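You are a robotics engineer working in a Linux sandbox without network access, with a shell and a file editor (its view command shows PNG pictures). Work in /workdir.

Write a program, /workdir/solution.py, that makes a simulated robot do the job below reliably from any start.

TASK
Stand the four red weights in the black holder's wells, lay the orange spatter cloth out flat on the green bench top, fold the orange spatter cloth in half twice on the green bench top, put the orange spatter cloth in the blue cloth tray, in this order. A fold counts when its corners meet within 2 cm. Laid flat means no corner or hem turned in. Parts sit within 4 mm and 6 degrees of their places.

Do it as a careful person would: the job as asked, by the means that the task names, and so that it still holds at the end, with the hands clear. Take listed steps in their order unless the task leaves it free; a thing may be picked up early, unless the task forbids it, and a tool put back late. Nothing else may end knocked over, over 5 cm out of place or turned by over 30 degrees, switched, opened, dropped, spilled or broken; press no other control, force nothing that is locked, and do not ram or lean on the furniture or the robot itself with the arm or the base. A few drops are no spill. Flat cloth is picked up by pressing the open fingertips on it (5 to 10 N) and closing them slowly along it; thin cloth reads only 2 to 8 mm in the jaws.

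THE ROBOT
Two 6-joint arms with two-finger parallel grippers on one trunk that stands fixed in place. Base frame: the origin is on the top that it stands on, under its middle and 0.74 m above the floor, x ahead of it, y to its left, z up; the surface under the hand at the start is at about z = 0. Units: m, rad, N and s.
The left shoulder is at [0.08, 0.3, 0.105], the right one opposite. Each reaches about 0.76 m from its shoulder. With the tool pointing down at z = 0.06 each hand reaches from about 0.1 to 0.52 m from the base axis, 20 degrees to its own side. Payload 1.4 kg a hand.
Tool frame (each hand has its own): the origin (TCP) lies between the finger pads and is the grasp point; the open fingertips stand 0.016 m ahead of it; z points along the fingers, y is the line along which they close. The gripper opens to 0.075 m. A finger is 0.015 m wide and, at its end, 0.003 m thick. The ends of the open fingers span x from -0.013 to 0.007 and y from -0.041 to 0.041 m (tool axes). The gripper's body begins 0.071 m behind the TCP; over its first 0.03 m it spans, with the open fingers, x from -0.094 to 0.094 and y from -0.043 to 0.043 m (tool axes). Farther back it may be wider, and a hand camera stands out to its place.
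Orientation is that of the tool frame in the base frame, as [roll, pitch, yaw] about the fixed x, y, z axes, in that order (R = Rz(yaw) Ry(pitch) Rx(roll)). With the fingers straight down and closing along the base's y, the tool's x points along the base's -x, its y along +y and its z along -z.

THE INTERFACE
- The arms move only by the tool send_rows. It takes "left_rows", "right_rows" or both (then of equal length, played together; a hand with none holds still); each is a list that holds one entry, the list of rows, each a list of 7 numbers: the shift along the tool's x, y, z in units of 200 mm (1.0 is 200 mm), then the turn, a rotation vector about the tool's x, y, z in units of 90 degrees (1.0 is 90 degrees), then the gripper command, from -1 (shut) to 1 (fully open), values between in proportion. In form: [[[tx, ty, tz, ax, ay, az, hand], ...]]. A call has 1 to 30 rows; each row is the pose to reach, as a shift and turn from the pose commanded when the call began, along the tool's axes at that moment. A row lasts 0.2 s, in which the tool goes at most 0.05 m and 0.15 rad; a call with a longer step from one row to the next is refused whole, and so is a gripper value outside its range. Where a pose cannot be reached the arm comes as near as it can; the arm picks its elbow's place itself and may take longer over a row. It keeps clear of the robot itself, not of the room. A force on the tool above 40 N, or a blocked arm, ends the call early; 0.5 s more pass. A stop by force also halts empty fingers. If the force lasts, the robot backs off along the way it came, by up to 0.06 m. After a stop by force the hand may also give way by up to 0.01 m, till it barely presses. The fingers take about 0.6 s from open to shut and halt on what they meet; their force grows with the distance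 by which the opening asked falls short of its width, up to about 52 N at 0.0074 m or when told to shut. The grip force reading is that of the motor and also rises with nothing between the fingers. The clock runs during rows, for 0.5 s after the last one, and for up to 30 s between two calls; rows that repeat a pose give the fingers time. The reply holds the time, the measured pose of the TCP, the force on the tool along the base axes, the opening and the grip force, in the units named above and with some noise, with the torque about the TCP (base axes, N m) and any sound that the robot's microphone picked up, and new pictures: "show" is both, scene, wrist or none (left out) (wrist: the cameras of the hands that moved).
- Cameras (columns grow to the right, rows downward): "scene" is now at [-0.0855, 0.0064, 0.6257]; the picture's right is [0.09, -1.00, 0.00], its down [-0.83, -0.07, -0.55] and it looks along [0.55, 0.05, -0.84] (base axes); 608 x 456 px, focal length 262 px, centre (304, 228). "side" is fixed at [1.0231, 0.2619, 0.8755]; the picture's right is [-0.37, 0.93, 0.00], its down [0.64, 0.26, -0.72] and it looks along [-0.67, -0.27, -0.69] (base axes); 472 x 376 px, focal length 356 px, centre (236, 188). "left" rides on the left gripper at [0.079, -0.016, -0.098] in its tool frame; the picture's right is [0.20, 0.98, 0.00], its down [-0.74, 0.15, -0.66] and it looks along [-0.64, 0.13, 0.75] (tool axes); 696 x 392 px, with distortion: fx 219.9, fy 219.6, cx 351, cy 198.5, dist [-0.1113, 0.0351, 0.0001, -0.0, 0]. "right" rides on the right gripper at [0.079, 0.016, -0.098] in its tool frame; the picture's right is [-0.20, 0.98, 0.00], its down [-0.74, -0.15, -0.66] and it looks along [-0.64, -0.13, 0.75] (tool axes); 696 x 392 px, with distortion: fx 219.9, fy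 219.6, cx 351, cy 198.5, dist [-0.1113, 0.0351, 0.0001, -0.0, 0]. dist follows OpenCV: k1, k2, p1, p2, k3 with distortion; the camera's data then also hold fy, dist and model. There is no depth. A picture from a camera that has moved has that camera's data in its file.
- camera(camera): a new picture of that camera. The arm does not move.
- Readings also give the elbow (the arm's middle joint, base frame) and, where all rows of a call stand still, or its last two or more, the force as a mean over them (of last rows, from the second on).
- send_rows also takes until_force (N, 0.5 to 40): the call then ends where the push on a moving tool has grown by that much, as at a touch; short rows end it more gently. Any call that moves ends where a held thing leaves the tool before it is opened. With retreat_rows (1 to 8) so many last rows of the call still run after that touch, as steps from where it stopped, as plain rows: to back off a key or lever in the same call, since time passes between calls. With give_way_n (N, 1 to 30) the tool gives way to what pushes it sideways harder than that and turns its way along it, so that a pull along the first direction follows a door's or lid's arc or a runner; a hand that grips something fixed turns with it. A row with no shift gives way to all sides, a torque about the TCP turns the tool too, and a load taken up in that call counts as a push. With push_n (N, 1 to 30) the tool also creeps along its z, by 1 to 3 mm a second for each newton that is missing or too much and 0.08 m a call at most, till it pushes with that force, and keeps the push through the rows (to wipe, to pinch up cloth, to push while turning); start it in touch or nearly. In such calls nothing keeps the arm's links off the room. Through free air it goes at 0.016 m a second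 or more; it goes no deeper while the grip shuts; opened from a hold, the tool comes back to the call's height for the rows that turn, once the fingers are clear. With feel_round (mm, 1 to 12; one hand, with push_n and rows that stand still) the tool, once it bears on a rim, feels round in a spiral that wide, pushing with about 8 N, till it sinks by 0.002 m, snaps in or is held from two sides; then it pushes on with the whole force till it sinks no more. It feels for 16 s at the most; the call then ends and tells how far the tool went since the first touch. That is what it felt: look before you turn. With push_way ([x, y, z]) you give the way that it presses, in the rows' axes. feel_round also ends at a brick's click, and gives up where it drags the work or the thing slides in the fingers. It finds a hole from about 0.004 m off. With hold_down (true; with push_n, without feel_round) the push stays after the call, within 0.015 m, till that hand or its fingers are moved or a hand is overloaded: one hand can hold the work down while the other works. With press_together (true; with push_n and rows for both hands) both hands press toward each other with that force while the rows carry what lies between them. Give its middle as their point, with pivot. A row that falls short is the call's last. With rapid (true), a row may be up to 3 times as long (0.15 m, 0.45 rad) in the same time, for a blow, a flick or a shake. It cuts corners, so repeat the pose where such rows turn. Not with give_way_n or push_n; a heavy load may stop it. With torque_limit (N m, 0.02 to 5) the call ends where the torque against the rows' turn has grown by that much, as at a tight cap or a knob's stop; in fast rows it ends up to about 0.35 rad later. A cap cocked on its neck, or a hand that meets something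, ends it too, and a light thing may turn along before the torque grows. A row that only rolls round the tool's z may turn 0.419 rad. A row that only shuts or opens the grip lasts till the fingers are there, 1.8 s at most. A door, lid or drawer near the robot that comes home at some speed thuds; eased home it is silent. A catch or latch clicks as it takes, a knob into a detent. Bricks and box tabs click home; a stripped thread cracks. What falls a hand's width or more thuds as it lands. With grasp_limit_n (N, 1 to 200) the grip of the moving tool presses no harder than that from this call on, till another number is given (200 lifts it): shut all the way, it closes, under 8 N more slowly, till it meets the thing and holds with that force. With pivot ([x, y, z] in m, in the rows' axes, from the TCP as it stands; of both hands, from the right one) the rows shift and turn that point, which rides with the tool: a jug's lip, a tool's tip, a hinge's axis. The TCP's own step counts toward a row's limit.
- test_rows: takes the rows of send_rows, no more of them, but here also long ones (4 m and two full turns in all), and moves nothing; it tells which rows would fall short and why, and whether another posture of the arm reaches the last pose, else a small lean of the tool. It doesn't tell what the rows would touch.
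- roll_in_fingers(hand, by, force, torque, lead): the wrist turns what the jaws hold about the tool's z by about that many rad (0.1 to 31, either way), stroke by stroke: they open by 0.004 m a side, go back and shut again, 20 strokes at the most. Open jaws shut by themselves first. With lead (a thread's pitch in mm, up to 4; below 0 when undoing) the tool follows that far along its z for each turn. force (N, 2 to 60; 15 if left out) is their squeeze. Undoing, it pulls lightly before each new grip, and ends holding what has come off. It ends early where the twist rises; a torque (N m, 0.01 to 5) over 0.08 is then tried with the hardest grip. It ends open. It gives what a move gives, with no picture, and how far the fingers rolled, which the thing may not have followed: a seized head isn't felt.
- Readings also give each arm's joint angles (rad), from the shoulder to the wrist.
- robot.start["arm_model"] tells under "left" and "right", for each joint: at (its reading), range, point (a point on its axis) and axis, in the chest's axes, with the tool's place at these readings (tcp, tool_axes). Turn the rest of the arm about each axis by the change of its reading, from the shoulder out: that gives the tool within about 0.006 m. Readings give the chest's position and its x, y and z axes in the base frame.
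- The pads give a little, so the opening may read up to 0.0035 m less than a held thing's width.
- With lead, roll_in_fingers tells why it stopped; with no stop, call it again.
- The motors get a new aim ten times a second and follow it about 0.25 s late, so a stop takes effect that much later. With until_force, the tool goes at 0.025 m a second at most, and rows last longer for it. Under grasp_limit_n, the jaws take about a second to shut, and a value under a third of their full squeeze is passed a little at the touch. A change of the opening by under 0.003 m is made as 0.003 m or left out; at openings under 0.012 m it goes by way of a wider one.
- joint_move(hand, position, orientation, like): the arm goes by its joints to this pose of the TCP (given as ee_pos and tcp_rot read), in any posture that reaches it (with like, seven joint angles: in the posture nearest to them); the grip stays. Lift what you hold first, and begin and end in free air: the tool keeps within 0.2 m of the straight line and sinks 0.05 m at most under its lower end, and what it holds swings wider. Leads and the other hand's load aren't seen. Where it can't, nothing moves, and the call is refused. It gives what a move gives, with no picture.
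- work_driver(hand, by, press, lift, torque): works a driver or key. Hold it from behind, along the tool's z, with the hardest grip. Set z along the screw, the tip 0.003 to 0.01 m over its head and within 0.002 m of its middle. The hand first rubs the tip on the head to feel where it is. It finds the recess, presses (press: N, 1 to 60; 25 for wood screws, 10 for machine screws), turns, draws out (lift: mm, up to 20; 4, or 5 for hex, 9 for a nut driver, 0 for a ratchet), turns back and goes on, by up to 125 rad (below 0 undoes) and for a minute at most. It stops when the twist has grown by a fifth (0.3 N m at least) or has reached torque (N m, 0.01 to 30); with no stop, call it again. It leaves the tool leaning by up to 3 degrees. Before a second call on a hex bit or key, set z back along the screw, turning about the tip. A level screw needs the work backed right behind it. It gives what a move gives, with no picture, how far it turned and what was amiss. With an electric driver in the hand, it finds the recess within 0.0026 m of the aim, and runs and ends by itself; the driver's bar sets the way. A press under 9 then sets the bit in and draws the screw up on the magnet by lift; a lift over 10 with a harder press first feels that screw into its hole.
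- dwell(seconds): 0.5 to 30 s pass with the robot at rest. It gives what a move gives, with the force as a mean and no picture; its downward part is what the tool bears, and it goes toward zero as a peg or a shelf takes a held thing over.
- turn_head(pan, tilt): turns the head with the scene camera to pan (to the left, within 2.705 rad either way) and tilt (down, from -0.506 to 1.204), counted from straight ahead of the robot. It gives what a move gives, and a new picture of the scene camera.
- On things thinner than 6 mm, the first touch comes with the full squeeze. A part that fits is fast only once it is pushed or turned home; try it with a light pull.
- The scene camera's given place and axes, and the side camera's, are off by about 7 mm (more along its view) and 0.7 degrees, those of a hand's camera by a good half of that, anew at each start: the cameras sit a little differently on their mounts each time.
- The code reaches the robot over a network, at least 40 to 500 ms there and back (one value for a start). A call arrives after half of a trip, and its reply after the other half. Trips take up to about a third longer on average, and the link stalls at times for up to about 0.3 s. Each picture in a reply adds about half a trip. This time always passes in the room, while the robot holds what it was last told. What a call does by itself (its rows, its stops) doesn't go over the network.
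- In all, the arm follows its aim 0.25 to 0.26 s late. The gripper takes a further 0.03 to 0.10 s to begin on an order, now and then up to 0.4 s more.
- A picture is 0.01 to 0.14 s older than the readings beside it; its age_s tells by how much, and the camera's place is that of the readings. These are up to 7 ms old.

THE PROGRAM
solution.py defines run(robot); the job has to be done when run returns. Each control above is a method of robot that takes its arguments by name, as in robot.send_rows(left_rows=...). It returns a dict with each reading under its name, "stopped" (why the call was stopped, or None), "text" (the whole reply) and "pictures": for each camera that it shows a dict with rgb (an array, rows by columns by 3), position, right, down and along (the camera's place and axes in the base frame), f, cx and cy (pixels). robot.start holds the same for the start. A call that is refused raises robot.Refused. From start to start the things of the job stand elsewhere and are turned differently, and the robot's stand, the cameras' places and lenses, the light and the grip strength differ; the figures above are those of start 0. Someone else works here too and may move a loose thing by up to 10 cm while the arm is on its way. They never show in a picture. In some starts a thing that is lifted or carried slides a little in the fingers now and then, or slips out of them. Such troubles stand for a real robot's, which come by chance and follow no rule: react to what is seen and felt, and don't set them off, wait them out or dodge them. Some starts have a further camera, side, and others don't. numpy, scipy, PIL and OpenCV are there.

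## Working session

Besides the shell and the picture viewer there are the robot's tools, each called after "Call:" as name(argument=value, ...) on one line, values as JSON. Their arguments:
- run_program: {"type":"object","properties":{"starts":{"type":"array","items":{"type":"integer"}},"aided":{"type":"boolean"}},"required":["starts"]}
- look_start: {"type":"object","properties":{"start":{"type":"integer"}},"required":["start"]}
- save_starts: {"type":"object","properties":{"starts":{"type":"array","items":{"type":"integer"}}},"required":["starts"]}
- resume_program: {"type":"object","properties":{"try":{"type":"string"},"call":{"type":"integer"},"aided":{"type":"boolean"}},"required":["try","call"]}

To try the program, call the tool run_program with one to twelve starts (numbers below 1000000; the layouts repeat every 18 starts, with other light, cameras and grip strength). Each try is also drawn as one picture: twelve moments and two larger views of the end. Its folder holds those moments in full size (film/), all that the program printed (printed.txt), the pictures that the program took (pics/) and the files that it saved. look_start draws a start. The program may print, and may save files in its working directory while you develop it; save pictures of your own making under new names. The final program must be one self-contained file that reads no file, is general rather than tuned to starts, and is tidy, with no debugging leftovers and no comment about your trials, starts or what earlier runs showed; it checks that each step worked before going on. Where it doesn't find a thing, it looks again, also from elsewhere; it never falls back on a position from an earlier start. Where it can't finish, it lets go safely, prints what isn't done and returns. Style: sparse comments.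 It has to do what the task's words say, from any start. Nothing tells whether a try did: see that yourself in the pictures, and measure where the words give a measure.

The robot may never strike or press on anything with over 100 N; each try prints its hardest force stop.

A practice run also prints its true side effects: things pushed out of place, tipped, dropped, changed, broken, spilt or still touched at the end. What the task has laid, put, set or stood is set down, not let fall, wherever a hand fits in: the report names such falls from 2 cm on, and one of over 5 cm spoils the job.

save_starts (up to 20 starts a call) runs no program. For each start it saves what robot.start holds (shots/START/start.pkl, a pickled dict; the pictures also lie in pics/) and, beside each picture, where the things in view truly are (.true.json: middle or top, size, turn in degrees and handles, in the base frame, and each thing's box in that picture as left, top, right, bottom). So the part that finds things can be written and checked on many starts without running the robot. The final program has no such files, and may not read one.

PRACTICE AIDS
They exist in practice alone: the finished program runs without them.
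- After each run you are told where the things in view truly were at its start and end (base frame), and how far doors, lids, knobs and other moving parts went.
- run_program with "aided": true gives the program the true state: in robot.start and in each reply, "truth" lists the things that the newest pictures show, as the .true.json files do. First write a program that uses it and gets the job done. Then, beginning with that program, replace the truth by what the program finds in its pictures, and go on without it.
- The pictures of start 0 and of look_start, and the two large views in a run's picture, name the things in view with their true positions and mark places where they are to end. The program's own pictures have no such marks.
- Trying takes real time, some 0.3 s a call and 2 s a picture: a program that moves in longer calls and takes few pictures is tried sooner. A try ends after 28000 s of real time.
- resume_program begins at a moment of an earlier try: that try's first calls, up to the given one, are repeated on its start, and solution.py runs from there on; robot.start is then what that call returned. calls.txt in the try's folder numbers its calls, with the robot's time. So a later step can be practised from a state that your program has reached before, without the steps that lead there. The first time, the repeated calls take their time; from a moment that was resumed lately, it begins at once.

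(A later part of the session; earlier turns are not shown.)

```bash
cd /workdir && cat src/1_core.py
```

```text
"""Stands the weights in the holder, then spreads the cloth, folds it twice and lays it in the tray."""
import itertools
from collections import namedtuple

import cv2
import numpy as np
from scipy.ndimage import map_coordinates
from scipy.optimize import least_squares
from scipy.spatial.transform import Rotation

UP = np.array([0., 0., 1.])
TIP = .016
OPEN = .075


class Unfinished(Exception):
    pass


class Stopped(Exception):
    pass


# ---------------------------------------------------------------- geometry

def turn(vector):
    return cv2.Rodrigues(np.asarray(vector, float))[0]


def turn_of(R):
    return Rotation.from_matrix(R).as_rotvec()


def norm(v):
    return np.linalg.norm(v, axis=-1)


def unit(v):
    return v / np.maximum(norm(v), 1e-12)[..., None]


def bearing(v):
    return np.arctan2(v[1], v[0])


def towards(angle):
    return np.array([np.cos(angle), np.sin(angle)])


def across(v):
    return np.stack([-v[..., 1], v[..., 0]], -1)


def wrap(angle):
    return (angle + np.pi) % (2 * np.pi) - np.pi


def at(xy, z):
    return np.array([xy[0], xy[1], z])


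def tool(heading, lean=0., roll=0.):
    """Fingers down, leaning towards the heading and closing across it, then rolled about themselves."""
    return turn(UP * heading) @ turn([0, -lean, 0]) @ np.diag([-1., 1., -1.]) @ turn(-UP * roll)


def square(centre, yaw, size):
    """Corners of a rectangle, anticlockwise from the near right one."""
    return centre[:2] + np.array([[-1, -1], [1, -1], [1, 1], [-1, 1]]) * np.divide(size, 2) @ turn(UP * yaw)[:2, :2].T


def outside(pose, size, points):
    """How far points lie outside a square."""
    return np.abs((points - pose[:2]) @ turn(UP * pose[2])[:2, :2]).max(-1) - size / 2


def gap_to_path(points, a, b):
    share = np.clip((points - a) @ (b - a) / max((b - a) @ (b - a), 1e-9), 0, 1)
    return norm(points - a - share[:, None] * (b - a)).min(initial=1.)


# ---------------------------------------------------------------- arms

Step = namedtuple('Step', 'p R jaw press rows pace', defaults=(None, None, None, None, 1, .04))


class Arm:
    """Kinematics of one arm, with the calibrated difference between its readings and the truth."""
    JOINTS = [0, 1, 3, 4, 5, 6]
    STIFFNESS = np.array([80., 80., 80., 20., 10., 10.])
    SAG = np.array([0., -.002, .002, -.002, 0., 0.])
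    LAG, LAG_PER_REACH = np.array([.005, .004, .015, .017, .009, .01]), np.array([0., .04, 0., 0., 0., 0.])

    def __init__(self, name, start):
        model, chest = start['arm_model'][name], np.array(start['chest position'])
        self.name, self.side = name, 1 if name == 'left' else -1
        self.home = np.array(model['at'])[self.JOINTS]
        self.low, self.high = np.array(model['range'])[self.JOINTS].T
        self.low[2] = .42
        self.points = np.array(model['point'])[self.JOINTS] + chest
        self.axes = unit(np.array(model['axis'])[self.JOINTS])
        self.tcp = np.array(model['tcp']) + chest
        self.tcp_axes = Rotation.from_matrix(np.array(model['tool_axes']).T).as_matrix()
        self.base = self.points[0, :2]
        self.home_jacobian = self.chain(self.posture(at(self.base + [.34, 0], .1)))[2][:3]
        self.error = np.zeros(9)
        self.way = np.zeros(6)
        self.jaw, self.press = OPEN, 0.
        self.obstacles = []
        self.read(start)
        self.rebase()
        camera = start['pictures'][name]
        p, R = self.reading
        self.lens_turn = Rotation.from_matrix(np.array([camera[k] for k in ('right', 'down', 'along')]) @ R).as_matrix()
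        self.lens_place = R.T @ (camera['position'] - p)

    def posture(self, p):
        return np.array([bearing(p[:2] - self.base) * self.axes[0, 2], .4, 1.45, 1.2, 1.57, 0.])

    def links(self, q):
        R, t, points, axes = np.eye(3), np.zeros(3), [], []
        for axis, point, angle in zip(self.axes, self.points, q - self.home):
            points.append(R @ point + t)
            axes.append(R @ axis)
            Q = turn(axis * angle)
            t, R = t + R @ (point - Q @ point), R @ Q
        return np.array(points), np.array(axes), R @ self.tcp + t, R @ self.tcp_axes

    def chain(self, q):
        points, axes, p, R = self.links(q)
        return p, R, np.vstack([np.cross(axes, p - points).T, axes.T])

    def true(self, q, error=None):
        error = self.error if error is None else error
        p, R, J = self.chain(q + error[:6])
        return p + error[6:9] - self.home_jacobian @ error[:6], R, J

    def solve(self, p, R, q=None, margin=.07, model=None):
        """Joint readings that put the tool at a pose, or as near as they can, and the miss."""
        q = self.posture(p) if q is None else q
        low, high = self.low + margin, self.high - margin
        for _ in range(25):
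            now, axes, J = (model or self.true)(q)
            miss = np.r_[p - now, .1 * turn_of(R @ axes.T)]
            if norm(miss) < 5e-5:
                break
            J[3:] *= .1
            for _ in range(3):
                change = J.T @ np.linalg.solve(J @ J.T + 2e-5 * np.eye(6), miss)
                blocked = ((q <= low) & (change < 0)) | ((q >= high) & (change > 0))
                if not blocked.any():
                    break
                J[:, blocked] = 0
            q = np.clip(q + change / max(1., 2 * np.abs(change).max()), low, high)
            if norm(change) < 1e-4:
                break
        return q, norm(miss)

    def has_room(self, p, R):
        """Whether the wrist and the camera keep off the head's pole, the arm's base and the things on the bench."""
        lens, wrist = p + R @ self.lens_place, p - .1 * R[:, 2]
        if min(norm(lens[:2]), norm((p - .185 * R[:, 2])[:2])) < .085:
            return False
        if any(lens[2] < height + .03 and outside(pose, size, lens[:2]) < .02 for pose, size, height in self.obstacles):
            return False
        return p[2] > .2 or norm(lens[:2] - self.base) > .1 and norm(wrist[:2] - self.base) > .115

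    def reaches(self, p, R):
        return self.has_room(p, R) and self.solve(p, R)[1] < 5e-4

    def heading(self, p):
        return bearing(p[:2] - self.base)

    def least_lean(self, points, heading=None, start=0., roll=0.):
        for lean in np.arange(start, 1.9, .07):
            if all(self.reaches(p, tool(self.heading(p) if heading is None else heading, lean, roll)) for p in points):
                return lean
        return None

    def read(self, reply):
        self.reading = (np.array(reply[self.name + '_ee_pos']),
                        Rotation.from_euler('xyz', reply[self.name + '_tcp_rot']).as_matrix())
        angles = np.array(reply[self.name + '_joint angles'])[self.JOINTS]
        self.q = self.solve(*self.reading, angles, -.1, self.chain)[0]
        self.width = reply[self.name + '_width']
        self.force = np.array(reply.get(self.name + '_mean force', reply[self.name + '_contact_force']))

    def rebase(self):
        self.aim, self.goal_q, self.press = self.reading, self.q, 0.

    @property
    def pose(self):
        return self.true(self.q)[:2]

    @property
    def goal(self):
        return self.true(self.goal_q)[:2]

    def command(self, p, R, press):
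        """The pose to ask for, so that the soft joints come to rest at p, R and press down."""
        q = self.solve(p, R, self.goal_q, .03)[0]
        self.way = np.clip(self.way + (q - self.goal_q) / .003, -1, 1)
        self.goal_q, self.press = q, press
        bend = -press * self.chain(q)[2][2] / self.STIFFNESS
        lag = self.LAG + self.LAG_PER_REACH * norm(p[:2] - self.base)
        return self.chain(np.clip(q + self.SAG + lag * self.way + bend, self.low, self.high))[:2]


class Rig:
    """Both arms and the cameras; moves are given in true base coordinates."""

    def __init__(self, robot):
        self.robot = robot
        self.left, self.right = self.arms = [Arm(name, robot.start) for name in ('left', 'right')]
        self.scene_error = np.zeros(6)
        self.views = {}

    def call(self, name, **arguments):
        try:
            reply = getattr(self.robot, name)(**arguments)
        except self.robot.Refused as refusal:
            raise Stopped(str(refusal))
        for arm in self.arms:
            if arm.name + '_ee_pos' in reply:
                arm.read(reply)
        self.views = {arm: View(reply['pictures'][arm.name], arm) for arm in self.arms
                      if arm.name in reply.get('pictures', {})}
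        return reply

    def look(self, arm=None):
        picture = self.call('camera', camera=arm.name if arm else 'scene')['pictures']
        return self.views[arm] if arm else View(picture['scene']).corrected(self.scene_error)

    def anchor(self, arm, p, R):
        """A move by the joints, after which the commanded pose is known again."""
        q = arm.solve(p, R)[0]
        aim = arm.chain(q)[:2]
        self.call('joint_move', hand=arm.name, position=aim[0].tolist(),
                  orientation=Rotation.from_matrix(aim[1]).as_euler('xyz').tolist(),
                  like=np.insert(q, 2, 0.).tolist())
        arm.aim, arm.goal_q, arm.press = aim, q, 0.

    def move(self, plans, look=False, rest=1, rapid=False):
        """Plays one list of steps for each arm, together."""
        tracks = {arm: [] for arm in plans}
        for steps in zip(*plans.values()):
            legs, count = [], 1
            for arm, step in zip(plans, steps):
                p, R = arm.goal
                shift = np.zeros(3) if step.p is None else step.p - p
                twist = np.zeros(3) if step.R is None else turn_of(step.R @ R.T)
                legs.append((arm, step, p, R, shift, twist, arm.jaw, arm.press))
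                count = max(count, step.rows, int(np.ceil(max(norm(shift) / step.pace, norm(twist) / (.36 if rapid else .12)))))
            for arm, step, p, R, shift, twist, jaw, press in legs:
                arm.jaw = jaw if step.jaw is None else step.jaw
                end = press if step.press is None else step.press
                for share in np.arange(1, count + 1) / count:
                    pose = arm.command(p + share * shift, turn(share * twist) @ R, press + share * (end - press))
                    tracks[arm].append((*pose, jaw + share * (arm.jaw - jaw) if step.rows > 1 else arm.jaw))
        self.play(tracks, look, rest, rapid)

    def go(self, arm, *steps, **options):
        self.move({arm: steps}, **options)
        return self.views.get(arm)

    def play(self, tracks, look, rest, rapid):
        rows, last = [], [arm.aim for arm in tracks]
        for row in zip(*tracks.values()):
            twists = [turn_of(new[1] @ old[1].T) for old, new in zip(last, row)]
            parts = int(max(max(norm(new[0] - old[0]) / .049, norm(twist) / .148)
                            for old, new, twist in zip(last, row, twists)) / (3 if rapid else 1)) + 1
            rows += [[(old[0] + share * (new[0] - old[0]), turn(share * twist) @ old[1], new[2])
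                      for old, new, twist in zip(last, row, twists)] for share in np.arange(1, parts + 1) / parts]
            last = row
        rows += rows[-1:] * rest
        while rows:
            count = 1
            while count < min(30, len(rows)) and all(
                    norm(turn_of(arm.aim[1].T @ row[1])) < 2.9 for arm, row in zip(tracks, rows[count])):
                count += 1
            batch, rows, arguments = rows[:count], rows[count:], {'rapid': True} if rapid else {}
            for i, arm in enumerate(tracks):
                p, R = arm.aim
                arguments[arm.name + '_rows'] = [[
                    [*(R.T @ (row[i][0] - p) / .2).tolist(), *(turn_of(R.T @ row[i][1]) / (np.pi / 2)).tolist(),
                     float(np.clip(2 * row[i][2] / OPEN - 1, -1, 1))] for row in batch]]
            reply = self.call('send_rows', show='wrist' if look and not rows else 'none', **arguments)
            for i, arm in enumerate(tracks):
                arm.aim = batch[-1][i][:2]
            self.check(reply, tracks)

    @staticmethod
    def check(reply, arms):
        reason = reply['stopped'] or next((key for key in reply if 'out of reach' in key), None)
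        if reason:
            for arm in arms:
                arm.rebase()
            raise Stopped(reason)

    def grip(self, arms, jaws, force):
        """Works the fingers alone; a new force makes shut fingers squeeze afresh."""
        rows = [[[0.] * 6 + [2 * jaw / OPEN - 1] for jaw in jaws]]
        for arm in arms:
            arm.jaw = jaws[-1]
        self.check(self.call('send_rows', show='none', grasp_limit_n=force, **{arm.name + '_rows': rows for arm in arms}), arms)

    def other(self, arm):
        return self.right if arm is self.left else self.left

    def park_step(self, arm, heading=1.45):
        heading *= arm.side
        return Step(at(arm.base + .28 * towards(heading), .14), tool(heading, .2), press=0.)

    def route(self, arm, p, R, height=.13):
        """Steps that rise, swing round the arm's base at a safe height and come down to a pose."""
        now, axes = arm.goal
        steps = []
        for share in (0, .25, .5, .75, 1):
            heading = arm.heading(now) + share * wrap(arm.heading(p) - arm.heading(now))
            reach = norm(now[:2] - arm.base) * (1 - share) + norm(p[:2] - arm.base) * share
            point = at(arm.base + reach * towards(heading), max(height, now[2] + share * (p[2] - now[2])))
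            ends = [turn(UP * (heading - arm.heading(x))) @ Q for x, Q in ((now, axes), (p, R))]
            rolls = [arm.solve(x, Q)[0][5] for x, Q in ((now, axes), (p, R))]
            spin = -arm.axes[5] @ arm.tcp_axes[:, 2] * (rolls[0] - rolls[1])
            twist = turn_of(ends[1] @ turn(-UP * spin) @ ends[0].T)
            Q = turn(share * twist) @ ends[0] @ turn(UP * spin * share)
            for lean in np.arange(0, .8, .1):
                leant = turn(lean * at(-across(towards(heading)), 0)) @ Q
                if arm.reaches(point, leant):
                    Q = leant
                    break
            steps.append(Step(point, Q, press=0.))
        return steps + [Step(p, R)]

    def park(self, *arms, heading=1.45):
        try:
            self.move({arm: self.route(arm, *self.park_step(arm, heading)[:2]) for arm in arms}, rest=0)
        except Stopped:
            for arm in arms:
                self.recover(arm)
                self.anchor(arm, *self.park_step(arm, heading)[:2])

    def recover(self, arm, let_go=True):
        """Rises and takes a known pose, after a call that changed the commanded one."""
        for _ in range(3):
            arm.rebase()
            p = arm.goal[0]
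            try:
                self.go(arm, Step(jaw=max(arm.jaw, .045) if let_go else None, rows=4), Step(at(p, max(p[2], .1))))
                break
            except Stopped:
                pass
        self.anchor(arm, *arm.goal)
```

```bash
cd /workdir && cat src/2_vision.py src/2_vision_cloth.py
```

```text
# ---------------------------------------------------------------- pictures

class View:
    """A picture with its colour classes and its camera's corrected pose."""

    def __init__(self, picture, arm=None):
        self.rgb = picture['rgb']
        self.focal = np.array([picture['f'], picture.get('fy', picture['f'])])
        self.centre = np.array([picture['cx'], picture['cy']]) - .5
        self.bend = picture.get('dist', (0., 0.))[:2]
        if arm:
            self.q = arm.q
            self.mount(arm)
        else:
            self.place = np.array(picture['position'])
            self.axes = Rotation.from_matrix([picture[k] for k in ('right', 'down', 'along')]).as_matrix()
        r, g, b = cv2.GaussianBlur(self.rgb.astype(np.float32), (0, 0), .7).transpose(2, 0, 1)
        warm, cold = (r - g) / (r + g + 10), (b - g) / (b + g + 10)
        self.light = (r + g + b) / 3
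        self.masks = {'green': (warm < -.08) & (cold < .08), 'blue': (warm < -.1) & (cold > .12),
                      'red': (warm > .35) & (cold > -.17), 'orange': (warm > .14) & (cold < -.17),
                      'grey': (np.abs(warm) < .1) & (np.abs(cold) < .17)}
        dim = self.masks['green'] & (g < .5 * np.median(np.r_[g[self.masks['green']], 0]))
        self.masks['black'] = self.masks['grey'] & (self.light < 130) | dim
        self.masks['bench'] = self.masks['green'] & ~dim
        self.contrast = {'blue': g - b, 'red': g - r, 'orange': g - r, 'grey': g - r, 'black': 1.7 * g - r}

    def mount(self, arm, error=None):
        self.hand = p, R = arm.true(self.q, error)[:2]
        self.place, self.axes = p + R @ arm.lens_place, arm.lens_turn @ R.T

    def corrected(self, error):
        view = object.__new__(View)
        view.__dict__.update(self.__dict__)
        view.place, view.axes = self.place + error[3:] @ self.axes, turn(error[:3]) @ self.axes
        return view

    def project(self, points):
        local = (points - self.place) @ self.axes.T
        flat = local[..., :2] / np.maximum(local[..., 2:], 1e-3)
        r2 = (flat ** 2).sum(-1, keepdims=True)
        return flat * (1 + self.bend[0] * r2 + self.bend[1] * r2 ** 2) * self.focal + self.centre

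    def rays(self, pixels):
        flat = seen = (pixels - self.centre) / self.focal
        for _ in range(10):
            r2 = (flat ** 2).sum(-1, keepdims=True)
            flat = seen / (1 + self.bend[0] * r2 + self.bend[1] * r2 ** 2)
        return np.concatenate([flat, np.ones_like(flat[..., :1])], -1) @ self.axes

    def on_level(self, pixels, z=0.):
        rays = self.rays(pixels)
        return (self.place + rays * (z - self.place[2]) / np.minimum(rays[..., 2:], -1e-3))[..., :2]

    def blobs(self, colour, least):
        count, labels, stats, _ = cv2.connectedComponentsWithStats(self.masks[colour].astype(np.uint8))
        return [np.argwhere(labels == k)[:, ::-1] for k in range(1, count) if stats[k, cv2.CC_STAT_AREA] >= least]


class Chart:
    """A picture seen from above, on one level."""

    def __init__(self, view, z=0., cell=.005, low=(-.1, -.85), high=(.8, .85)):
        self.view, self.low, self.cell = view, np.array(low), cell
        x, y = (np.arange(a, b, cell) for a, b in zip(low, high))
        points = np.stack(np.broadcast_arrays(x[None], y[:, None], z), -1)
        self.pixels = np.clip(view.project(points), -9999, 9999).astype(np.float32)

    def __getitem__(self, colour):
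        return cv2.remap(self.view.masks[colour].astype(np.float32), self.pixels, None, cv2.INTER_LINEAR)

    def points(self, cells):
        return self.low + self.cell * np.asarray(cells)

    def cells(self, points):
        return (points - self.low) / self.cell

    def room(self, free, points):
        """How far the points lie inside a mask."""
        mask = np.pad(free[1:-1, 1:-1].astype(np.uint8), 1)
        return self.cell * sample(cv2.distanceTransform(mask, cv2.DIST_L2, 5), self.cells(points))


def sample(image, pixels):
    return map_coordinates(image.astype(np.float32), [pixels[..., 1], pixels[..., 0]], order=1)


Box = namedtuple('Box', 'colour top foot height')
HOLDER = Box('black', np.array([.1435, .1435]), np.array([.1435, .1435]), .017)
TRAY = Box('blue', np.array([.281, .281]), np.array([.274, .274]), .026)
PLATE = Box('grey', np.array([.07, .198]), np.array([.07, .198]), .002)
WELL_PITCH, WELL_FLOOR = .073, .005
DISC_RADIUS, DISC_HEIGHT, KNOB_HEIGHT, KNOB_WIDTH = .02, .012, .043, .021
CLOTH_SIDE = .41
BLEED = {'red': .8, 'orange': 0.}  # pixels by which bright colours spread beyond their edges


def wells_of(holder):
    return square(holder, holder[2], WELL_PITCH)


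def box_outline(box, pose, eye, level=0.):
    """Colour, points and anticlockwise tangents of a box's outline as seen from the eye."""
    points, tangents = [], []
    for k in range(4):
        out = towards(pose[2] + k * np.pi / 2)
        beyond = (eye[:2] - pose[:2]) @ out - box.top[k % 2] / 2
        shows_foot = beyond * box.height / (eye[2] - box.height) > (box.top - box.foot)[k % 2] / 2
        size, z = (box.foot, 0.) if shows_foot else (box.top, box.height)
        along = np.linspace(-.42, .42, 20)[:, None] * size[1 - k % 2] * across(out)
        points.append(np.c_[pose[:2] + out * size[k % 2] / 2 + along, np.full(20, z + level)])
        tangents.append(np.tile(at(across(out), 0), (20, 1)))
    return box.colour, np.vstack(points), np.vstack(tangents)


def disc_outline(foot, eye, sunk=False):
    low, high = np.linspace(-1.3, 1.3, 15), np.linspace(1.75, 2.2, 3)
    rim = towards(bearing(eye - foot) + np.r_[low, high, -high]).T
    points = np.c_[DISC_RADIUS * rim, np.r_[np.full(15, sunk * DISC_HEIGHT), np.full(6, DISC_HEIGHT)]]
    return 'red', foot + points, np.c_[across(rim), np.zeros(len(rim))]


def cloth_outline(corners, z):
    hems = np.roll(corners, -1, 0) - corners
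    points = (corners[:, None] + np.linspace(.05, .95, 30)[:, None] * hems[:, None]).reshape(-1, 2)
    return 'orange', np.c_[points, np.full(120, z)], np.c_[np.repeat(unit(hems), 30, 0), np.zeros(120)]


def outline_pixels(view, outline):
    pixels = view.project(outline[1])
    return pixels, across(unit(view.project(outline[1] + 1e-4 * outline[2]) - pixels))


def borders(view, colour):
    return view.masks[colour], ~view.masks[colour] if colour in BLEED else view.masks['bench']


def best_shift(view, outline, reach):
    pixels, normals = outline_pixels(view, outline)
    steps = np.arange(-reach, reach + 1, 2)
    shifts = np.array(list(itertools.product(steps, steps)))
    inside, outside = borders(view, outline[0])
    score = sum((sample(inside, pixels + shifts[:, None] - d * normals)
                 * sample(outside, pixels + shifts[:, None] + d * normals)).sum(1) for d in (4, 8))
    return shifts[np.argmax(score - .05 * norm(shifts))]


def find_edges(view, outline, reach, shift=0):
    pixels, normals = outline_pixels(view, outline)
    pixels = pixels + shift
    steps = np.arange(-reach - 3, reach + 3.01, .5)
    lines = pixels[:, None] + steps[None, :, None] * normals[:, None]
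    inside, outside = (sample(mask, lines) > .7 for mask in borders(view, outline[0]))
    profile = sample(view.contrast[outline[0]], lines)
    slope = profile[:, 2:] - profile[:, :-2]
    valid = slope[:, 5:-5] * inside[:, :-12] * outside[:, 12:]
    near = valid.argmax(1)[:, None] + 5 + np.arange(-4, 5)
    weight = np.maximum(np.take_along_axis(slope, near, 1), 0) ** 2 + 1e-9
    offset = (weight * steps[1:-1][near]).sum(1) / weight.sum(1) - BLEED.get(outline[0], 0.)
    limits = np.array(view.rgb.shape[1::-1]) - 1
    seen = ((lines[:, [0, -1]] > 0) & (lines[:, [0, -1]] < limits)).all((1, 2))
    return pixels + offset[:, None] * normals, normals, seen & (valid.max(1) > 2)


def fit_outlines(sights, guess, spread, reaches, search=0):
    """Fits the numbers that sights(x) turns into (view, outline) pairs; also counts each outline's matches."""
    x = guess = np.array(guess, float)
    for reach in reaches:
        found = [find_edges(view, outline, reach, best_shift(view, outline, search) if search else 0)
                 for view, outline in sights(x)]
        search, soft = 0, max(.4, reach / 3)

        def misses(x):
            return [((view.project(outline[1]) - pixels) * normals).sum(1)[good]
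                    for (view, outline), (pixels, normals, good) in zip(sights(x), found)]

        def cost(z):
            miss = np.concatenate(misses(guess + z * spread))
            return np.r_[np.sign(miss) * soft * np.sqrt(np.log1p((miss / (soft * stretch)) ** 2)) * stretch, .6 * z]

        for stretch in (10, 1) if reach > 6 else (1,):
            x = guess + spread * least_squares(cost, (x - guess) / spread, max_nfev=8).x
    return x, [int((np.abs(miss) < 1.2).sum()) for miss in misses(x)]


def find_box(view, box):
    """Rough pose of a square thing on the bench, or None."""
    chart = Chart(view, box.height / 2)
    inside, green = chart[box.colour], chart['green']
    half, best = box.top[0] / 2, (0, None)
    steps = np.arange(-int(1.6 * half / chart.cell), int(1.6 * half / chart.cell) + 1) * chart.cell
    for yaw in np.arange(-np.pi / 4, np.pi / 4, .07):
        x, y = np.meshgrid(steps, steps)
        out = np.maximum(np.abs(x * np.cos(yaw) + y * np.sin(yaw)), np.abs(y * np.cos(yaw) - x * np.sin(yaw))) - half
        core, ring = (out < 0) * 1., ((out > .002) & (out < .022)) * 1.
        filled = cv2.filter2D(inside, -1, core / core.sum()) - 2 * cv2.filter2D(green, -1, core / core.sum())
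        score = np.maximum(filled, 0) * cv2.filter2D(green, -1, ring / ring.sum())
        if score.max() > best[0]:
            best = score.max(), np.r_[chart.points(np.unravel_index(score.argmax(), score.shape)[::-1]), yaw]
    return best[1] if best[0] > .15 else None


def find_fingertip(view, expected):
    """The pixel of a fingertip in front of a plain coloured ground, or None."""
    x, y = np.round(expected).astype(int) - 26
    patch = cv2.GaussianBlur(view.rgb[y:y + 56, x:x + 52].astype(np.float32), (0, 0), .8)
    chroma = patch - patch.mean(2, keepdims=True)
    contrast = chroma @ unit(np.median(chroma[:30].reshape(-1, 3), 0))
    ground, finger = np.percentile(contrast, 60), np.percentile(contrast[-10:], 8)
    if ground - finger < 7:
        return None
    mask = cv2.resize(contrast, None, fx=4, fy=4, interpolation=cv2.INTER_CUBIC) < (ground + finger) / 2
    _, labels, stats, _ = cv2.connectedComponentsWithStats(mask.astype(np.uint8))
    rows, columns = np.nonzero(labels == 1 + stats[1:, cv2.CC_STAT_AREA].argmax())
    top = rows.min()
    if top < 12 or top > 175 or not (14 < (rows == top + 16).sum() < 56 and (rows == top + 48).sum() < 95):
        return None
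    return np.array([x + (columns[rows < top + 6].mean() - 1.5) / 4, y + (top - 1.5) / 4])


class Patch:
    """The cloth's silhouette on one level, as far as a picture shows it."""

    def __init__(self, view, centre=(.35, 0.), half=(.45, .8), z=.002):
        self.chart = chart = Chart(view, z, .002, np.subtract(centre, half), np.add(centre, half))
        count, labels, stats, _ = cv2.connectedComponentsWithStats((chart['orange'] > .5).astype(np.uint8))
        areas = stats[:, cv2.CC_STAT_AREA] * (np.arange(count) > 0)
        self.mask = (areas >= max(.15 * areas.max(), 40))[labels].astype(np.uint8)
        self.points = chart.points(np.argwhere(self.mask)[:, ::-1])
        self.area = len(self.points) * chart.cell ** 2
        contours = cv2.findContours(self.mask, cv2.RETR_EXTERNAL, cv2.CHAIN_APPROX_NONE)[0]
        self.cells = np.vstack([np.zeros((0, 1, 2), int), *contours])[:, 0]
        self.rim = chart.points(self.cells)

    def inward(self, point, radius=.045):
        return unit(self.points[norm(self.points - point) < radius].mean(0) - point)

    def tips(self):
        """The points that stick out, each with the share of cloth round it: a quarter at a right angle."""
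        x, y = self.cells.T
        fills = []
        for size in (21, 41):
            disc = cv2.getStructuringElement(cv2.MORPH_ELLIPSE, (size, size)).astype(np.float32)
            fills.append(cv2.filter2D(self.mask.astype(np.float32), -1, disc / disc.sum())[y, x])
        fill, tips = np.mean(fills, 0), []
        for k in np.argsort(fill):
            if fill[k] < .42 and fill[k] <= fill[norm(self.rim - self.rim[k]) < .025].min() and all(
                    norm(self.rim[k] - tip) > .025 for tip, _ in tips):
                tips.append((self.rim[k], fill[k]))
        return tips


class Sheet:
    """The cloth as a quadrilateral; its depth runs along its yaw, its width across."""

    def __init__(self, view, patch):
        centre, size, angle = cv2.minAreaRect(patch.rim.astype(np.float32))
        quarters = round(angle / 90)
        box = square(np.array(centre), np.radians(angle - 90 * quarters), size[::-1] if quarters % 2 else size)
        self.corners = corners = fit_outlines(lambda x: [(view, cloth_outline(x.reshape(4, 2), .002))], box.ravel(), .01,
                                              (5, 3, 2))[0].reshape(4, 2)
        hems = np.roll(corners, -1, 0) - corners
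        self.depths, self.widths = norm(hems[::2]), norm(hems[1::2])
        self.centre, self.yaw = corners.mean(0), bearing(hems[0] - hems[2] - across(hems[1] - hems[3]))
        outline = (corners[:, None] + np.linspace(0, 1, 100)[:, None] * hems[:, None]).reshape(-1, 2)
        gaps = norm(outline[:, None] - patch.rim)
        self.flaw = max(gaps.min(0).max(), gaps.min(1).max())

    def measures(self, depth, width, flaw):
        return (self.flaw < flaw and depth[0] < self.depths.min() and self.depths.max() < depth[1]
                and width[0] < self.widths.min() and self.widths.max() < width[1])

    def seen_by(self, view, size, doubt):
        """The corners in the terms of a hand's readings, from that hand's picture."""
        def corners(x):
            return square(self.centre, self.yaw, size + x[6:])

        x, counts = fit_outlines(lambda x: [(view.corrected(x[:6]), cloth_outline(corners(x), .002))], np.zeros(8),
                                 np.r_[[.015] * 3, [.012] * 3, doubt], (20, 10, 4, 2))
        seen, tip = view.corrected(x[:6]), view.hand[0] + TIP * view.hand[1][:, 2]
        drift = (seen.place + view.axes @ (tip - view.place) @ seen.axes - tip)[:2]
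        if counts[0] < 35 or norm(drift) > .025:
            raise Stopped('the cloth is not where it was')
        return corners(x) - drift
```

```bash
cd /workdir && cat src/3_setup.py src/4_weights.py
```

```text
# ---------------------------------------------------------------- calibration and survey

FINGERTIPS = np.array([[.0065, -.0395, TIP], [.0065, .0395, TIP]])


class Bench:
    """Where the holder and the tray stand, and the calibration that rests on them."""

    def __init__(self, rig):
        self.rig = rig
        self.view = self.holder = self.tray = self.edge = self.holder_arm = self.tray_arm = None

    def calibrate(self):
        rig = self.rig
        for arm in rig.arms:
            p = arm.pose[0]
            rig.anchor(arm, at(p, .14), tool(arm.heading(p), .2))
        for heading, tilt in ((1.45, 1.), (1.1, .9), (1.7, 1.1)):
            rig.park(*rig.arms, heading=heading)
            view = View(rig.call('turn_head', pan=0., tilt=tilt)['pictures']['scene'])
            if self.calibrate_scene(view) and self.calibrate_lenses() and self.calibrate_arms():
                return
        raise Unfinished('the holder and the tray could not be measured')

    def calibrate_scene(self, view):
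        rough = find_box(view, HOLDER), find_box(view, TRAY)
        if rough[0] is None or rough[1] is None:
            return False

        def sights(x):
            seen = view.corrected(x[:6])
            boxes = [(HOLDER, x[6:9]), (TRAY, x[9:])] + [(PLATE, at(arm.base - .001, 0)) for arm in self.rig.arms]
            return [(seen, box_outline(box, pose, view.place)) for box, pose in boxes]

        spread = np.r_[[.012] * 3, .007, .007, .012, [.03, .03, .1] * 2]
        x, counts = fit_outlines(sights, np.r_[np.zeros(6), rough[0], rough[1]], spread, (8, 4, 2))
        self.rig.scene_error, self.holder, self.tray = x[:6], x[6:9], x[9:]
        self.view = view.corrected(x[:6])
        self.holder_arm, self.tray_arm = sorted(self.rig.arms, key=lambda arm: norm(arm.base - self.holder[:2]))
        self.edge = self.far_edge(self.view)
        return min(counts[:2]) >= 25

    @staticmethod
    def far_edge(view):
        chart = Chart(view, 0., .002, (.3, -.25), (.85, .25))
        green = cv2.morphologyEx((chart['green'] > .5).astype(np.uint8), cv2.MORPH_OPEN, np.ones((7, 7)))
        return chart.low[0] + chart.cell * np.percentile((green * np.arange(green.shape[1])).max(1), 60)

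    def plain_views(self, arm):
        """Poses in which both fingertips stand out against the bench or the tray, the best first."""
        chart = Chart(self.view)
        headings, reaches = (x.ravel() for x in np.meshgrid(np.arange(-1.3, .55, .1) * -arm.side, np.arange(.2, .37, .02)))
        out = towards(headings).T
        spots = arm.base + reaches[:, None] * out
        room = np.min([sum(chart.room(chart[colour] > .5, spots + .03 * out + side * across(out))
                           for colour in ('green', 'blue')) for side in (-.06, .06)], 0)
        return [(at(spots[k], .075), tool(headings[k])) for k in np.argsort(-room)]

    def calibrate_lenses(self):
        rig = self.rig
        waiting = {arm: self.plain_views(arm) for arm in rig.arms}
        for k in (0, 4, 12):
            rig.move({arm: rig.route(arm, *poses[k]) for arm, poses in waiting.items()}, look=True)
            waiting = {arm: poses for arm, poses in waiting.items() if not self.calibrate_lens(arm, rig.views[arm])}
            if not waiting:
                return True
        return False

    @staticmethod
    def calibrate_lens(arm, view):
        tips = view.hand[0] + FINGERTIPS @ view.hand[1].T
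        pixels = [find_fingertip(view, expected) for expected in view.project(tips)]
        if pixels[0] is None or pixels[1] is None:
            return False
        fit = least_squares(lambda x: np.r_[(view.project(tips - x) - pixels).ravel(), 80 * x], np.zeros(3))
        if np.abs(fit.fun).max() > 2.5:
            return False
        arm.lens_place = arm.lens_place + view.hand[1].T @ fit.x
        return True

    def calibrate_arms(self):
        rig = self.rig
        targets = {self.tray_arm: (TRAY, self.tray), self.holder_arm: (HOLDER, self.holder)}
        views = {arm: [] for arm in rig.arms}
        for back, aside, z, lean, swivel in ((.04, -.03, .12, .1, .7), (.03, 0, .1, 0., 0.), (.01, 0, .1, .45, 0.),
                                             (.04, .08, .12, .1, -.8)):
            plans = {}
            for arm, (_, pose) in targets.items():
                out = unit(pose[:2] - arm.base)
                reach = np.clip(norm(pose[:2] - arm.base) - back, .19, .33)
                p = at(arm.base + reach * out - arm.side * aside * across(out), z)
                R = tool(arm.heading(p), lean, -arm.side * swivel)
                plans[arm] = [Step(p, R)] if views[arm] else rig.route(arm, p, R)
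            rig.move(plans, look=True, rest=2)
            for arm in rig.arms:
                views[arm].append(rig.views[arm])
        return all([self.calibrate_joints(arm, views[arm], *targets[arm]) for arm in rig.arms])

    @staticmethod
    def calibrate_joints(arm, views, box, pose):
        eyes = []
        for view in views:
            view.mount(arm)
            eyes.append(view.place)

        def sights(x):
            for view, eye in zip(views, eyes):
                view.mount(arm, x[:9])
                yield view, box_outline(box, x[9:], eye)

        spread = np.r_[.012, .01, .01, .06, .04, .04, [.004] * 3, .0012, .0012, .004]
        x, counts = fit_outlines(sights, np.r_[np.zeros(9), pose], spread, (14, 8, 4, 2), search=40)
        if sorted(counts)[1] < 18:
            return False
        arm.error = x[:9]
        return True

    def survey(self):
        """A scene picture, in which the holder and the tray are found anew if they have moved."""
        view = self.view = self.rig.look()
        self.holder, self.tray = (self.follow(view, box, pose) for box, pose in ((HOLDER, self.holder), (TRAY, self.tray)))
        return view

    @staticmethod
    def follow(view, box, pose):
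        def fit(guess):
            return fit_outlines(lambda x: [(view, box_outline(box, x, view.place))], guess, np.array([.01, .01, .05]), (4, 2))

        x, count = fit(pose)
        if count[0] >= 40:
            return x if norm(x[:2] - pose[:2]) > .003 else pose
        rough = find_box(view, box)
        if rough is not None:
            x, again = fit(rough)
            if again[0] > max(25, count[0] + 10):
                return x
        return pose

    @property
    def wells(self):
        return wells_of(self.holder)

    @property
    def obstacles(self):
        return [(self.holder, HOLDER.top[0], .052), (self.tray, TRAY.top[0], TRAY.height)]

    def room(self, points):
        return min(outside(pose, size, points).min() for pose, size, _ in self.obstacles)

    def lane(self, margin):
        """The range of y between the holder and the tray, less a margin on each side as far as there is room."""
        spans = sorted(square(pose, pose[2], size)[:, 1].tolist() for pose, size, _ in self.obstacles)
        low, high = max(spans[0]), min(spans[1])
        return min(low + margin, (low + high) / 2), max(high - margin, (low + high) / 2)


# ---------------------------------------------------------------- weights

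CARRY_HEIGHT = .031


class Weights:
    """Stands the weights in the wells, one at a time, guided by the hand's camera."""

    def __init__(self, rig, bench):
        self.rig, self.bench, self.arm = rig, bench, bench.holder_arm
        self.seated = set()
        self.foot = self.lean = None

    def stand_all(self):
        rig = self.rig
        for _ in range(18):
            rig.park(*rig.arms)
            found = self.find(self.bench.survey(), 20)
            wells = self.bench.wells
            self.seated = {k for k in self.seated if any(norm(xy - wells[k]) < .02 for xy in found)}
            if len(self.seated) == 4:
                return
            try:
                loose = self.loose(found) or self.search()
                if loose:
                    self.fetch(min(loose, key=lambda xy: norm(xy - self.bench.holder[:2])), found)
            except Stopped:
                rig.recover(self.arm)
        raise Unfinished('not all weights stand in the wells')

    def find(self, view, least):
        found = []
        for blob in view.blobs('red', least):
            high, low = (np.median(view.on_level(blob, z), 0) for z in (.02, .01))
            if norm(low - self.bench.holder[:2]) < .6:
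                found.append(high if self.on_holder(high) else low)
        return found

    def on_holder(self, xy):
        return outside(self.bench.holder, HOLDER.top[0], xy) < .008

    def loose(self, found):
        return [xy for xy in found if all(norm(xy - self.bench.wells[k]) > .02 for k in self.seated)]

    def search(self):
        arm = self.arm
        for heading in (-.5, 0., .5, 1.):
            heading *= -arm.side
            step = at(arm.base + .36 * towards(heading), .15), tool(heading, .3)
            loose = self.loose(self.find(self.rig.go(arm, *self.rig.route(arm, *step), look=True), 60))
            if loose:
                return loose
        return []

    def axes_at(self, xy):
        """The hand's axes, swivelled where its camera would meet the arm's base."""
        arm = self.arm
        options = [tool(arm.heading(xy) + swivel * arm.side, self.lean) for swivel in (0, -.5, .5, -1., 1., -1.4, 1.4)]
        inner = at(xy - .008 * unit(xy - arm.base), KNOB_HEIGHT)
        return next((R for R in options if arm.has_room(inner, R)), options[0])

    def hand_at(self, xy, z, back=0.):
        R = self.axes_at(xy)
        return at(xy, z) - back * R[:, 2], R

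    def holding_at(self, xy, z):
        R = self.axes_at(xy)
        return at(xy, z) - R @ self.foot, R

    def fetch(self, xy, found):
        rig, arm = self.rig, self.arm
        for attempt in range(4):
            self.lean = arm.least_lean([at(xy + .01 * unit(xy - arm.base), z) for z in (.03, .09)], start=.07)
            if self.lean is None:
                raise Unfinished('a weight is out of reach')
            steps = rig.route(arm, *self.hand_at(xy, KNOB_HEIGHT, .055))
            view = rig.go(arm, *steps[-1 if attempt else 0:], Step(jaw=.052), look=True)
            near = self.loose(self.find(view, 120))
            if not near:
                return
            xy, aimed = min(near, key=lambda other: norm(other - xy)), xy
            if norm(xy - aimed) < .015:
                break
        else:
            return
        wells = self.bench.wells
        if self.on_holder(xy):
            if not self.check(view, norm(wells - xy).argmin()) and self.grip(at(xy, WELL_FLOOR + .006)):
                self.set_aside()
            return
        foot = self.foot_in(view, xy)
        others = [other for other in found + near if norm(other - xy) > .03]
        rest = np.mean(self.loose(others) + [xy], 0)
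        free = [k for k in set(range(4)) - self.seated if arm.reaches(*self.hand_at(wells[k], KNOB_HEIGHT + WELL_FLOOR))]
        if not self.grip(foot):
            return
        if free:
            k = max(free, key=lambda k: norm(wells[k] - rest))
            self.carry(wells[k], others)
            self.seat(k)
        else:
            self.set_aside()

    @staticmethod
    def foot_in(view, xy):
        """A standing weight's foot; its size in the picture tells how far the outstretched arm has sagged."""
        foot = fit_outlines(lambda x: [(view, disc_outline(x, view.place))], at(xy, .003), np.array([.008, .008, .004]),
                            (6, 4, 2), search=10)[0]
        return foot + (view.place - foot) * (np.clip(foot[2], -.001, .011) - foot[2]) / (view.place[2] - foot[2])

    def grip(self, foot):
        rig, arm = self.rig, self.arm
        z = foot[2] + KNOB_HEIGHT
        aim, R = self.hand_at(foot[:2], z)
        for _ in range(2):
            rig.go(arm, Step(aim - .025 * R[:, 2], R), Step(aim, pace=.01), rest=2)
            miss = at(foot, z) - arm.pose[0]
            if norm(miss) < .0035:
                break
            aim = aim + miss
        rig.go(arm, Step(jaw=.02, rows=3), Step(jaw=0., rows=3))
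        p, R = arm.pose
        self.foot = R.T @ (foot - p) * [1, 0, 1]
        if abs(arm.width - KNOB_WIDTH) > .005:
            self.release()
            return False
        return True

    def carry(self, goal, others):
        """Goes round the other things, low over the bench, and over them only if there is no way round."""
        arm, view = self.arm, self.bench.view
        start = arm.pose[0][:2]
        cloth = np.argwhere(view.masks['orange'][::3, ::3])[:, ::-1] * 3.
        things = np.vstack([view.on_level(cloth, .02), np.reshape(others, (-1, 2))])
        things = things[norm(things - start) < .5]
        wanted = min(.044, norm(things - start).min(initial=1.) - .002)
        inner = min(.18, norm(np.array([start, goal]) - arm.base).min() - .012)
        grid = np.mgrid[-.2:.21:.02, -.2:.21:.02].reshape(2, -1).T + (start + goal) / 2
        paths = [[goal]] + [[via, goal] for via in grid[np.argsort(norm(grid - start) + norm(grid - goal))]]
        for path in paths:
            if all(gap_to_path(things, a, b) > wanted and gap_to_path(arm.base[None], a, b) > inner
                   and arm.reaches(*self.holding_at(b, CARRY_HEIGHT)) for a, b in zip([start] + path, path)):
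                z = CARRY_HEIGHT
                break
        else:
            path, z = [goal], .062
        self.rig.go(arm, Step(arm.goal[0] + UP * (z - (arm.goal[0] + arm.goal[1] @ self.foot)[2]), pace=.015),
                    *(Step(*self.holding_at(xy, z), pace=.025) for xy in path))
        if arm.width < KNOB_WIDTH / 2:
            raise Stopped('the weight slipped out')

    def set_aside(self):
        rig, arm = self.rig, self.arm
        chart = Chart(self.bench.view)
        spots = np.array([arm.base + reach * towards(heading)
                          for reach in (.24, .3, .36, .42) for heading in np.arange(-1.1, 1.15, .1)])
        spot = spots[np.argmax(np.minimum(chart.room(chart['green'] > .5, spots), .06) - .05 * norm(spots - arm.pose[0][:2]))]
        self.carry(spot, self.bench.wells[list(self.seated)])
        rig.go(arm, Step(*self.holding_at(spot, 0.), press=7., pace=.008), rest=3)
        self.release()

    def release(self):
        p, R = self.arm.goal
        return self.rig.go(self.arm, Step(press=0., rows=2), Step(jaw=.045, rows=4), Step(p + .015 * UP, pace=.01),
                           Step(p + .015 * UP - .03 * R[:, 2]), look=True)

    def holder_in(self, view):
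        """The wells' floors as this picture shows them."""
        guess = np.r_[self.bench.holder, 0.]
        x, count = fit_outlines(lambda x: [(view, box_outline(HOLDER, x[:3], view.place, x[3]))], guess,
                                np.array([.004, .004, .015, .002]), (8, 4, 2))
        x = x if count[0] >= 12 else guess
        return np.c_[wells_of(x), np.full(4, x[3] + WELL_FLOOR)]

    def offset(self, view, k):
        """From the held weight's foot to the floor of its well."""
        well = self.holder_in(view)[k]
        p, R = view.hand
        foot, count = fit_outlines(lambda x: [(view, disc_outline(x, view.place))], p + R @ self.foot, .003, (5, 3, 2),
                                   search=16)
        if count[0] >= 10:
            self.foot = R.T @ (foot - p)
        return well - (p + R @ self.foot)

    def seat(self, k):
        """Each correction comes down the same way again, so that the joints' friction repeats itself."""
        rig, arm = self.rig, self.arm
        depth = HOLDER.height - WELL_FLOOR
        aim, R = self.holding_at(self.bench.wells[k], HOLDER.height + .006)
        swing = at(.006 * across(unit(aim[:2] - arm.base)), .02)
        misses = 0
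        for attempt in range(10):
            view = rig.go(arm, Step(aim + swing, R, press=0.), Step(aim + .012 * UP, pace=.005), Step(aim, pace=.005),
                          rest=2, look=True)
            offset = self.offset(view, k)
            aim = aim + offset + (depth + .005) * UP
            if norm(offset[:2]) > .0011 + .0002 * attempt or offset[2] > -depth - .0015:
                continue
            floor = arm.pose[0][2] + offset[2]
            rig.go(arm, Step(arm.goal[0] + at(offset[:2] / 2, offset[2]), pace=.005), rest=2)
            if arm.pose[0][2] > floor + depth / 2:
                round_ = [Step(arm.goal[0] + at(radius * towards(angle), 0))
                          for radius in (.003, .005) for angle in np.arange(6) * np.pi / 3]
                rig.go(arm, *round_, Step(arm.goal[0]))
            if arm.pose[0][2] < floor + depth / 2:
                self.check(self.release(), k)
                return
            misses += 1
            if misses == 3:
                break
        self.set_aside()

    def check(self, view, k):
        well = self.holder_in(view)[k]
        xy, count = fit_outlines(lambda x: [(view, disc_outline(at(x, well[2]), view.place, sunk=True))],
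                                 well[:2], .004, (5, 3))
        red = norm(view.on_level(np.argwhere(view.masks['red'])[:, ::-1], well[2] + DISC_HEIGHT) - xy)
        upright = ((red > DISC_RADIUS + .005) & (red < .04)).sum() < .03 * (red < .04).sum()
        if count[0] >= 12 and norm(xy - well[:2]) < .004 and upright:
            self.seated.add(k)
        return k in self.seated
```

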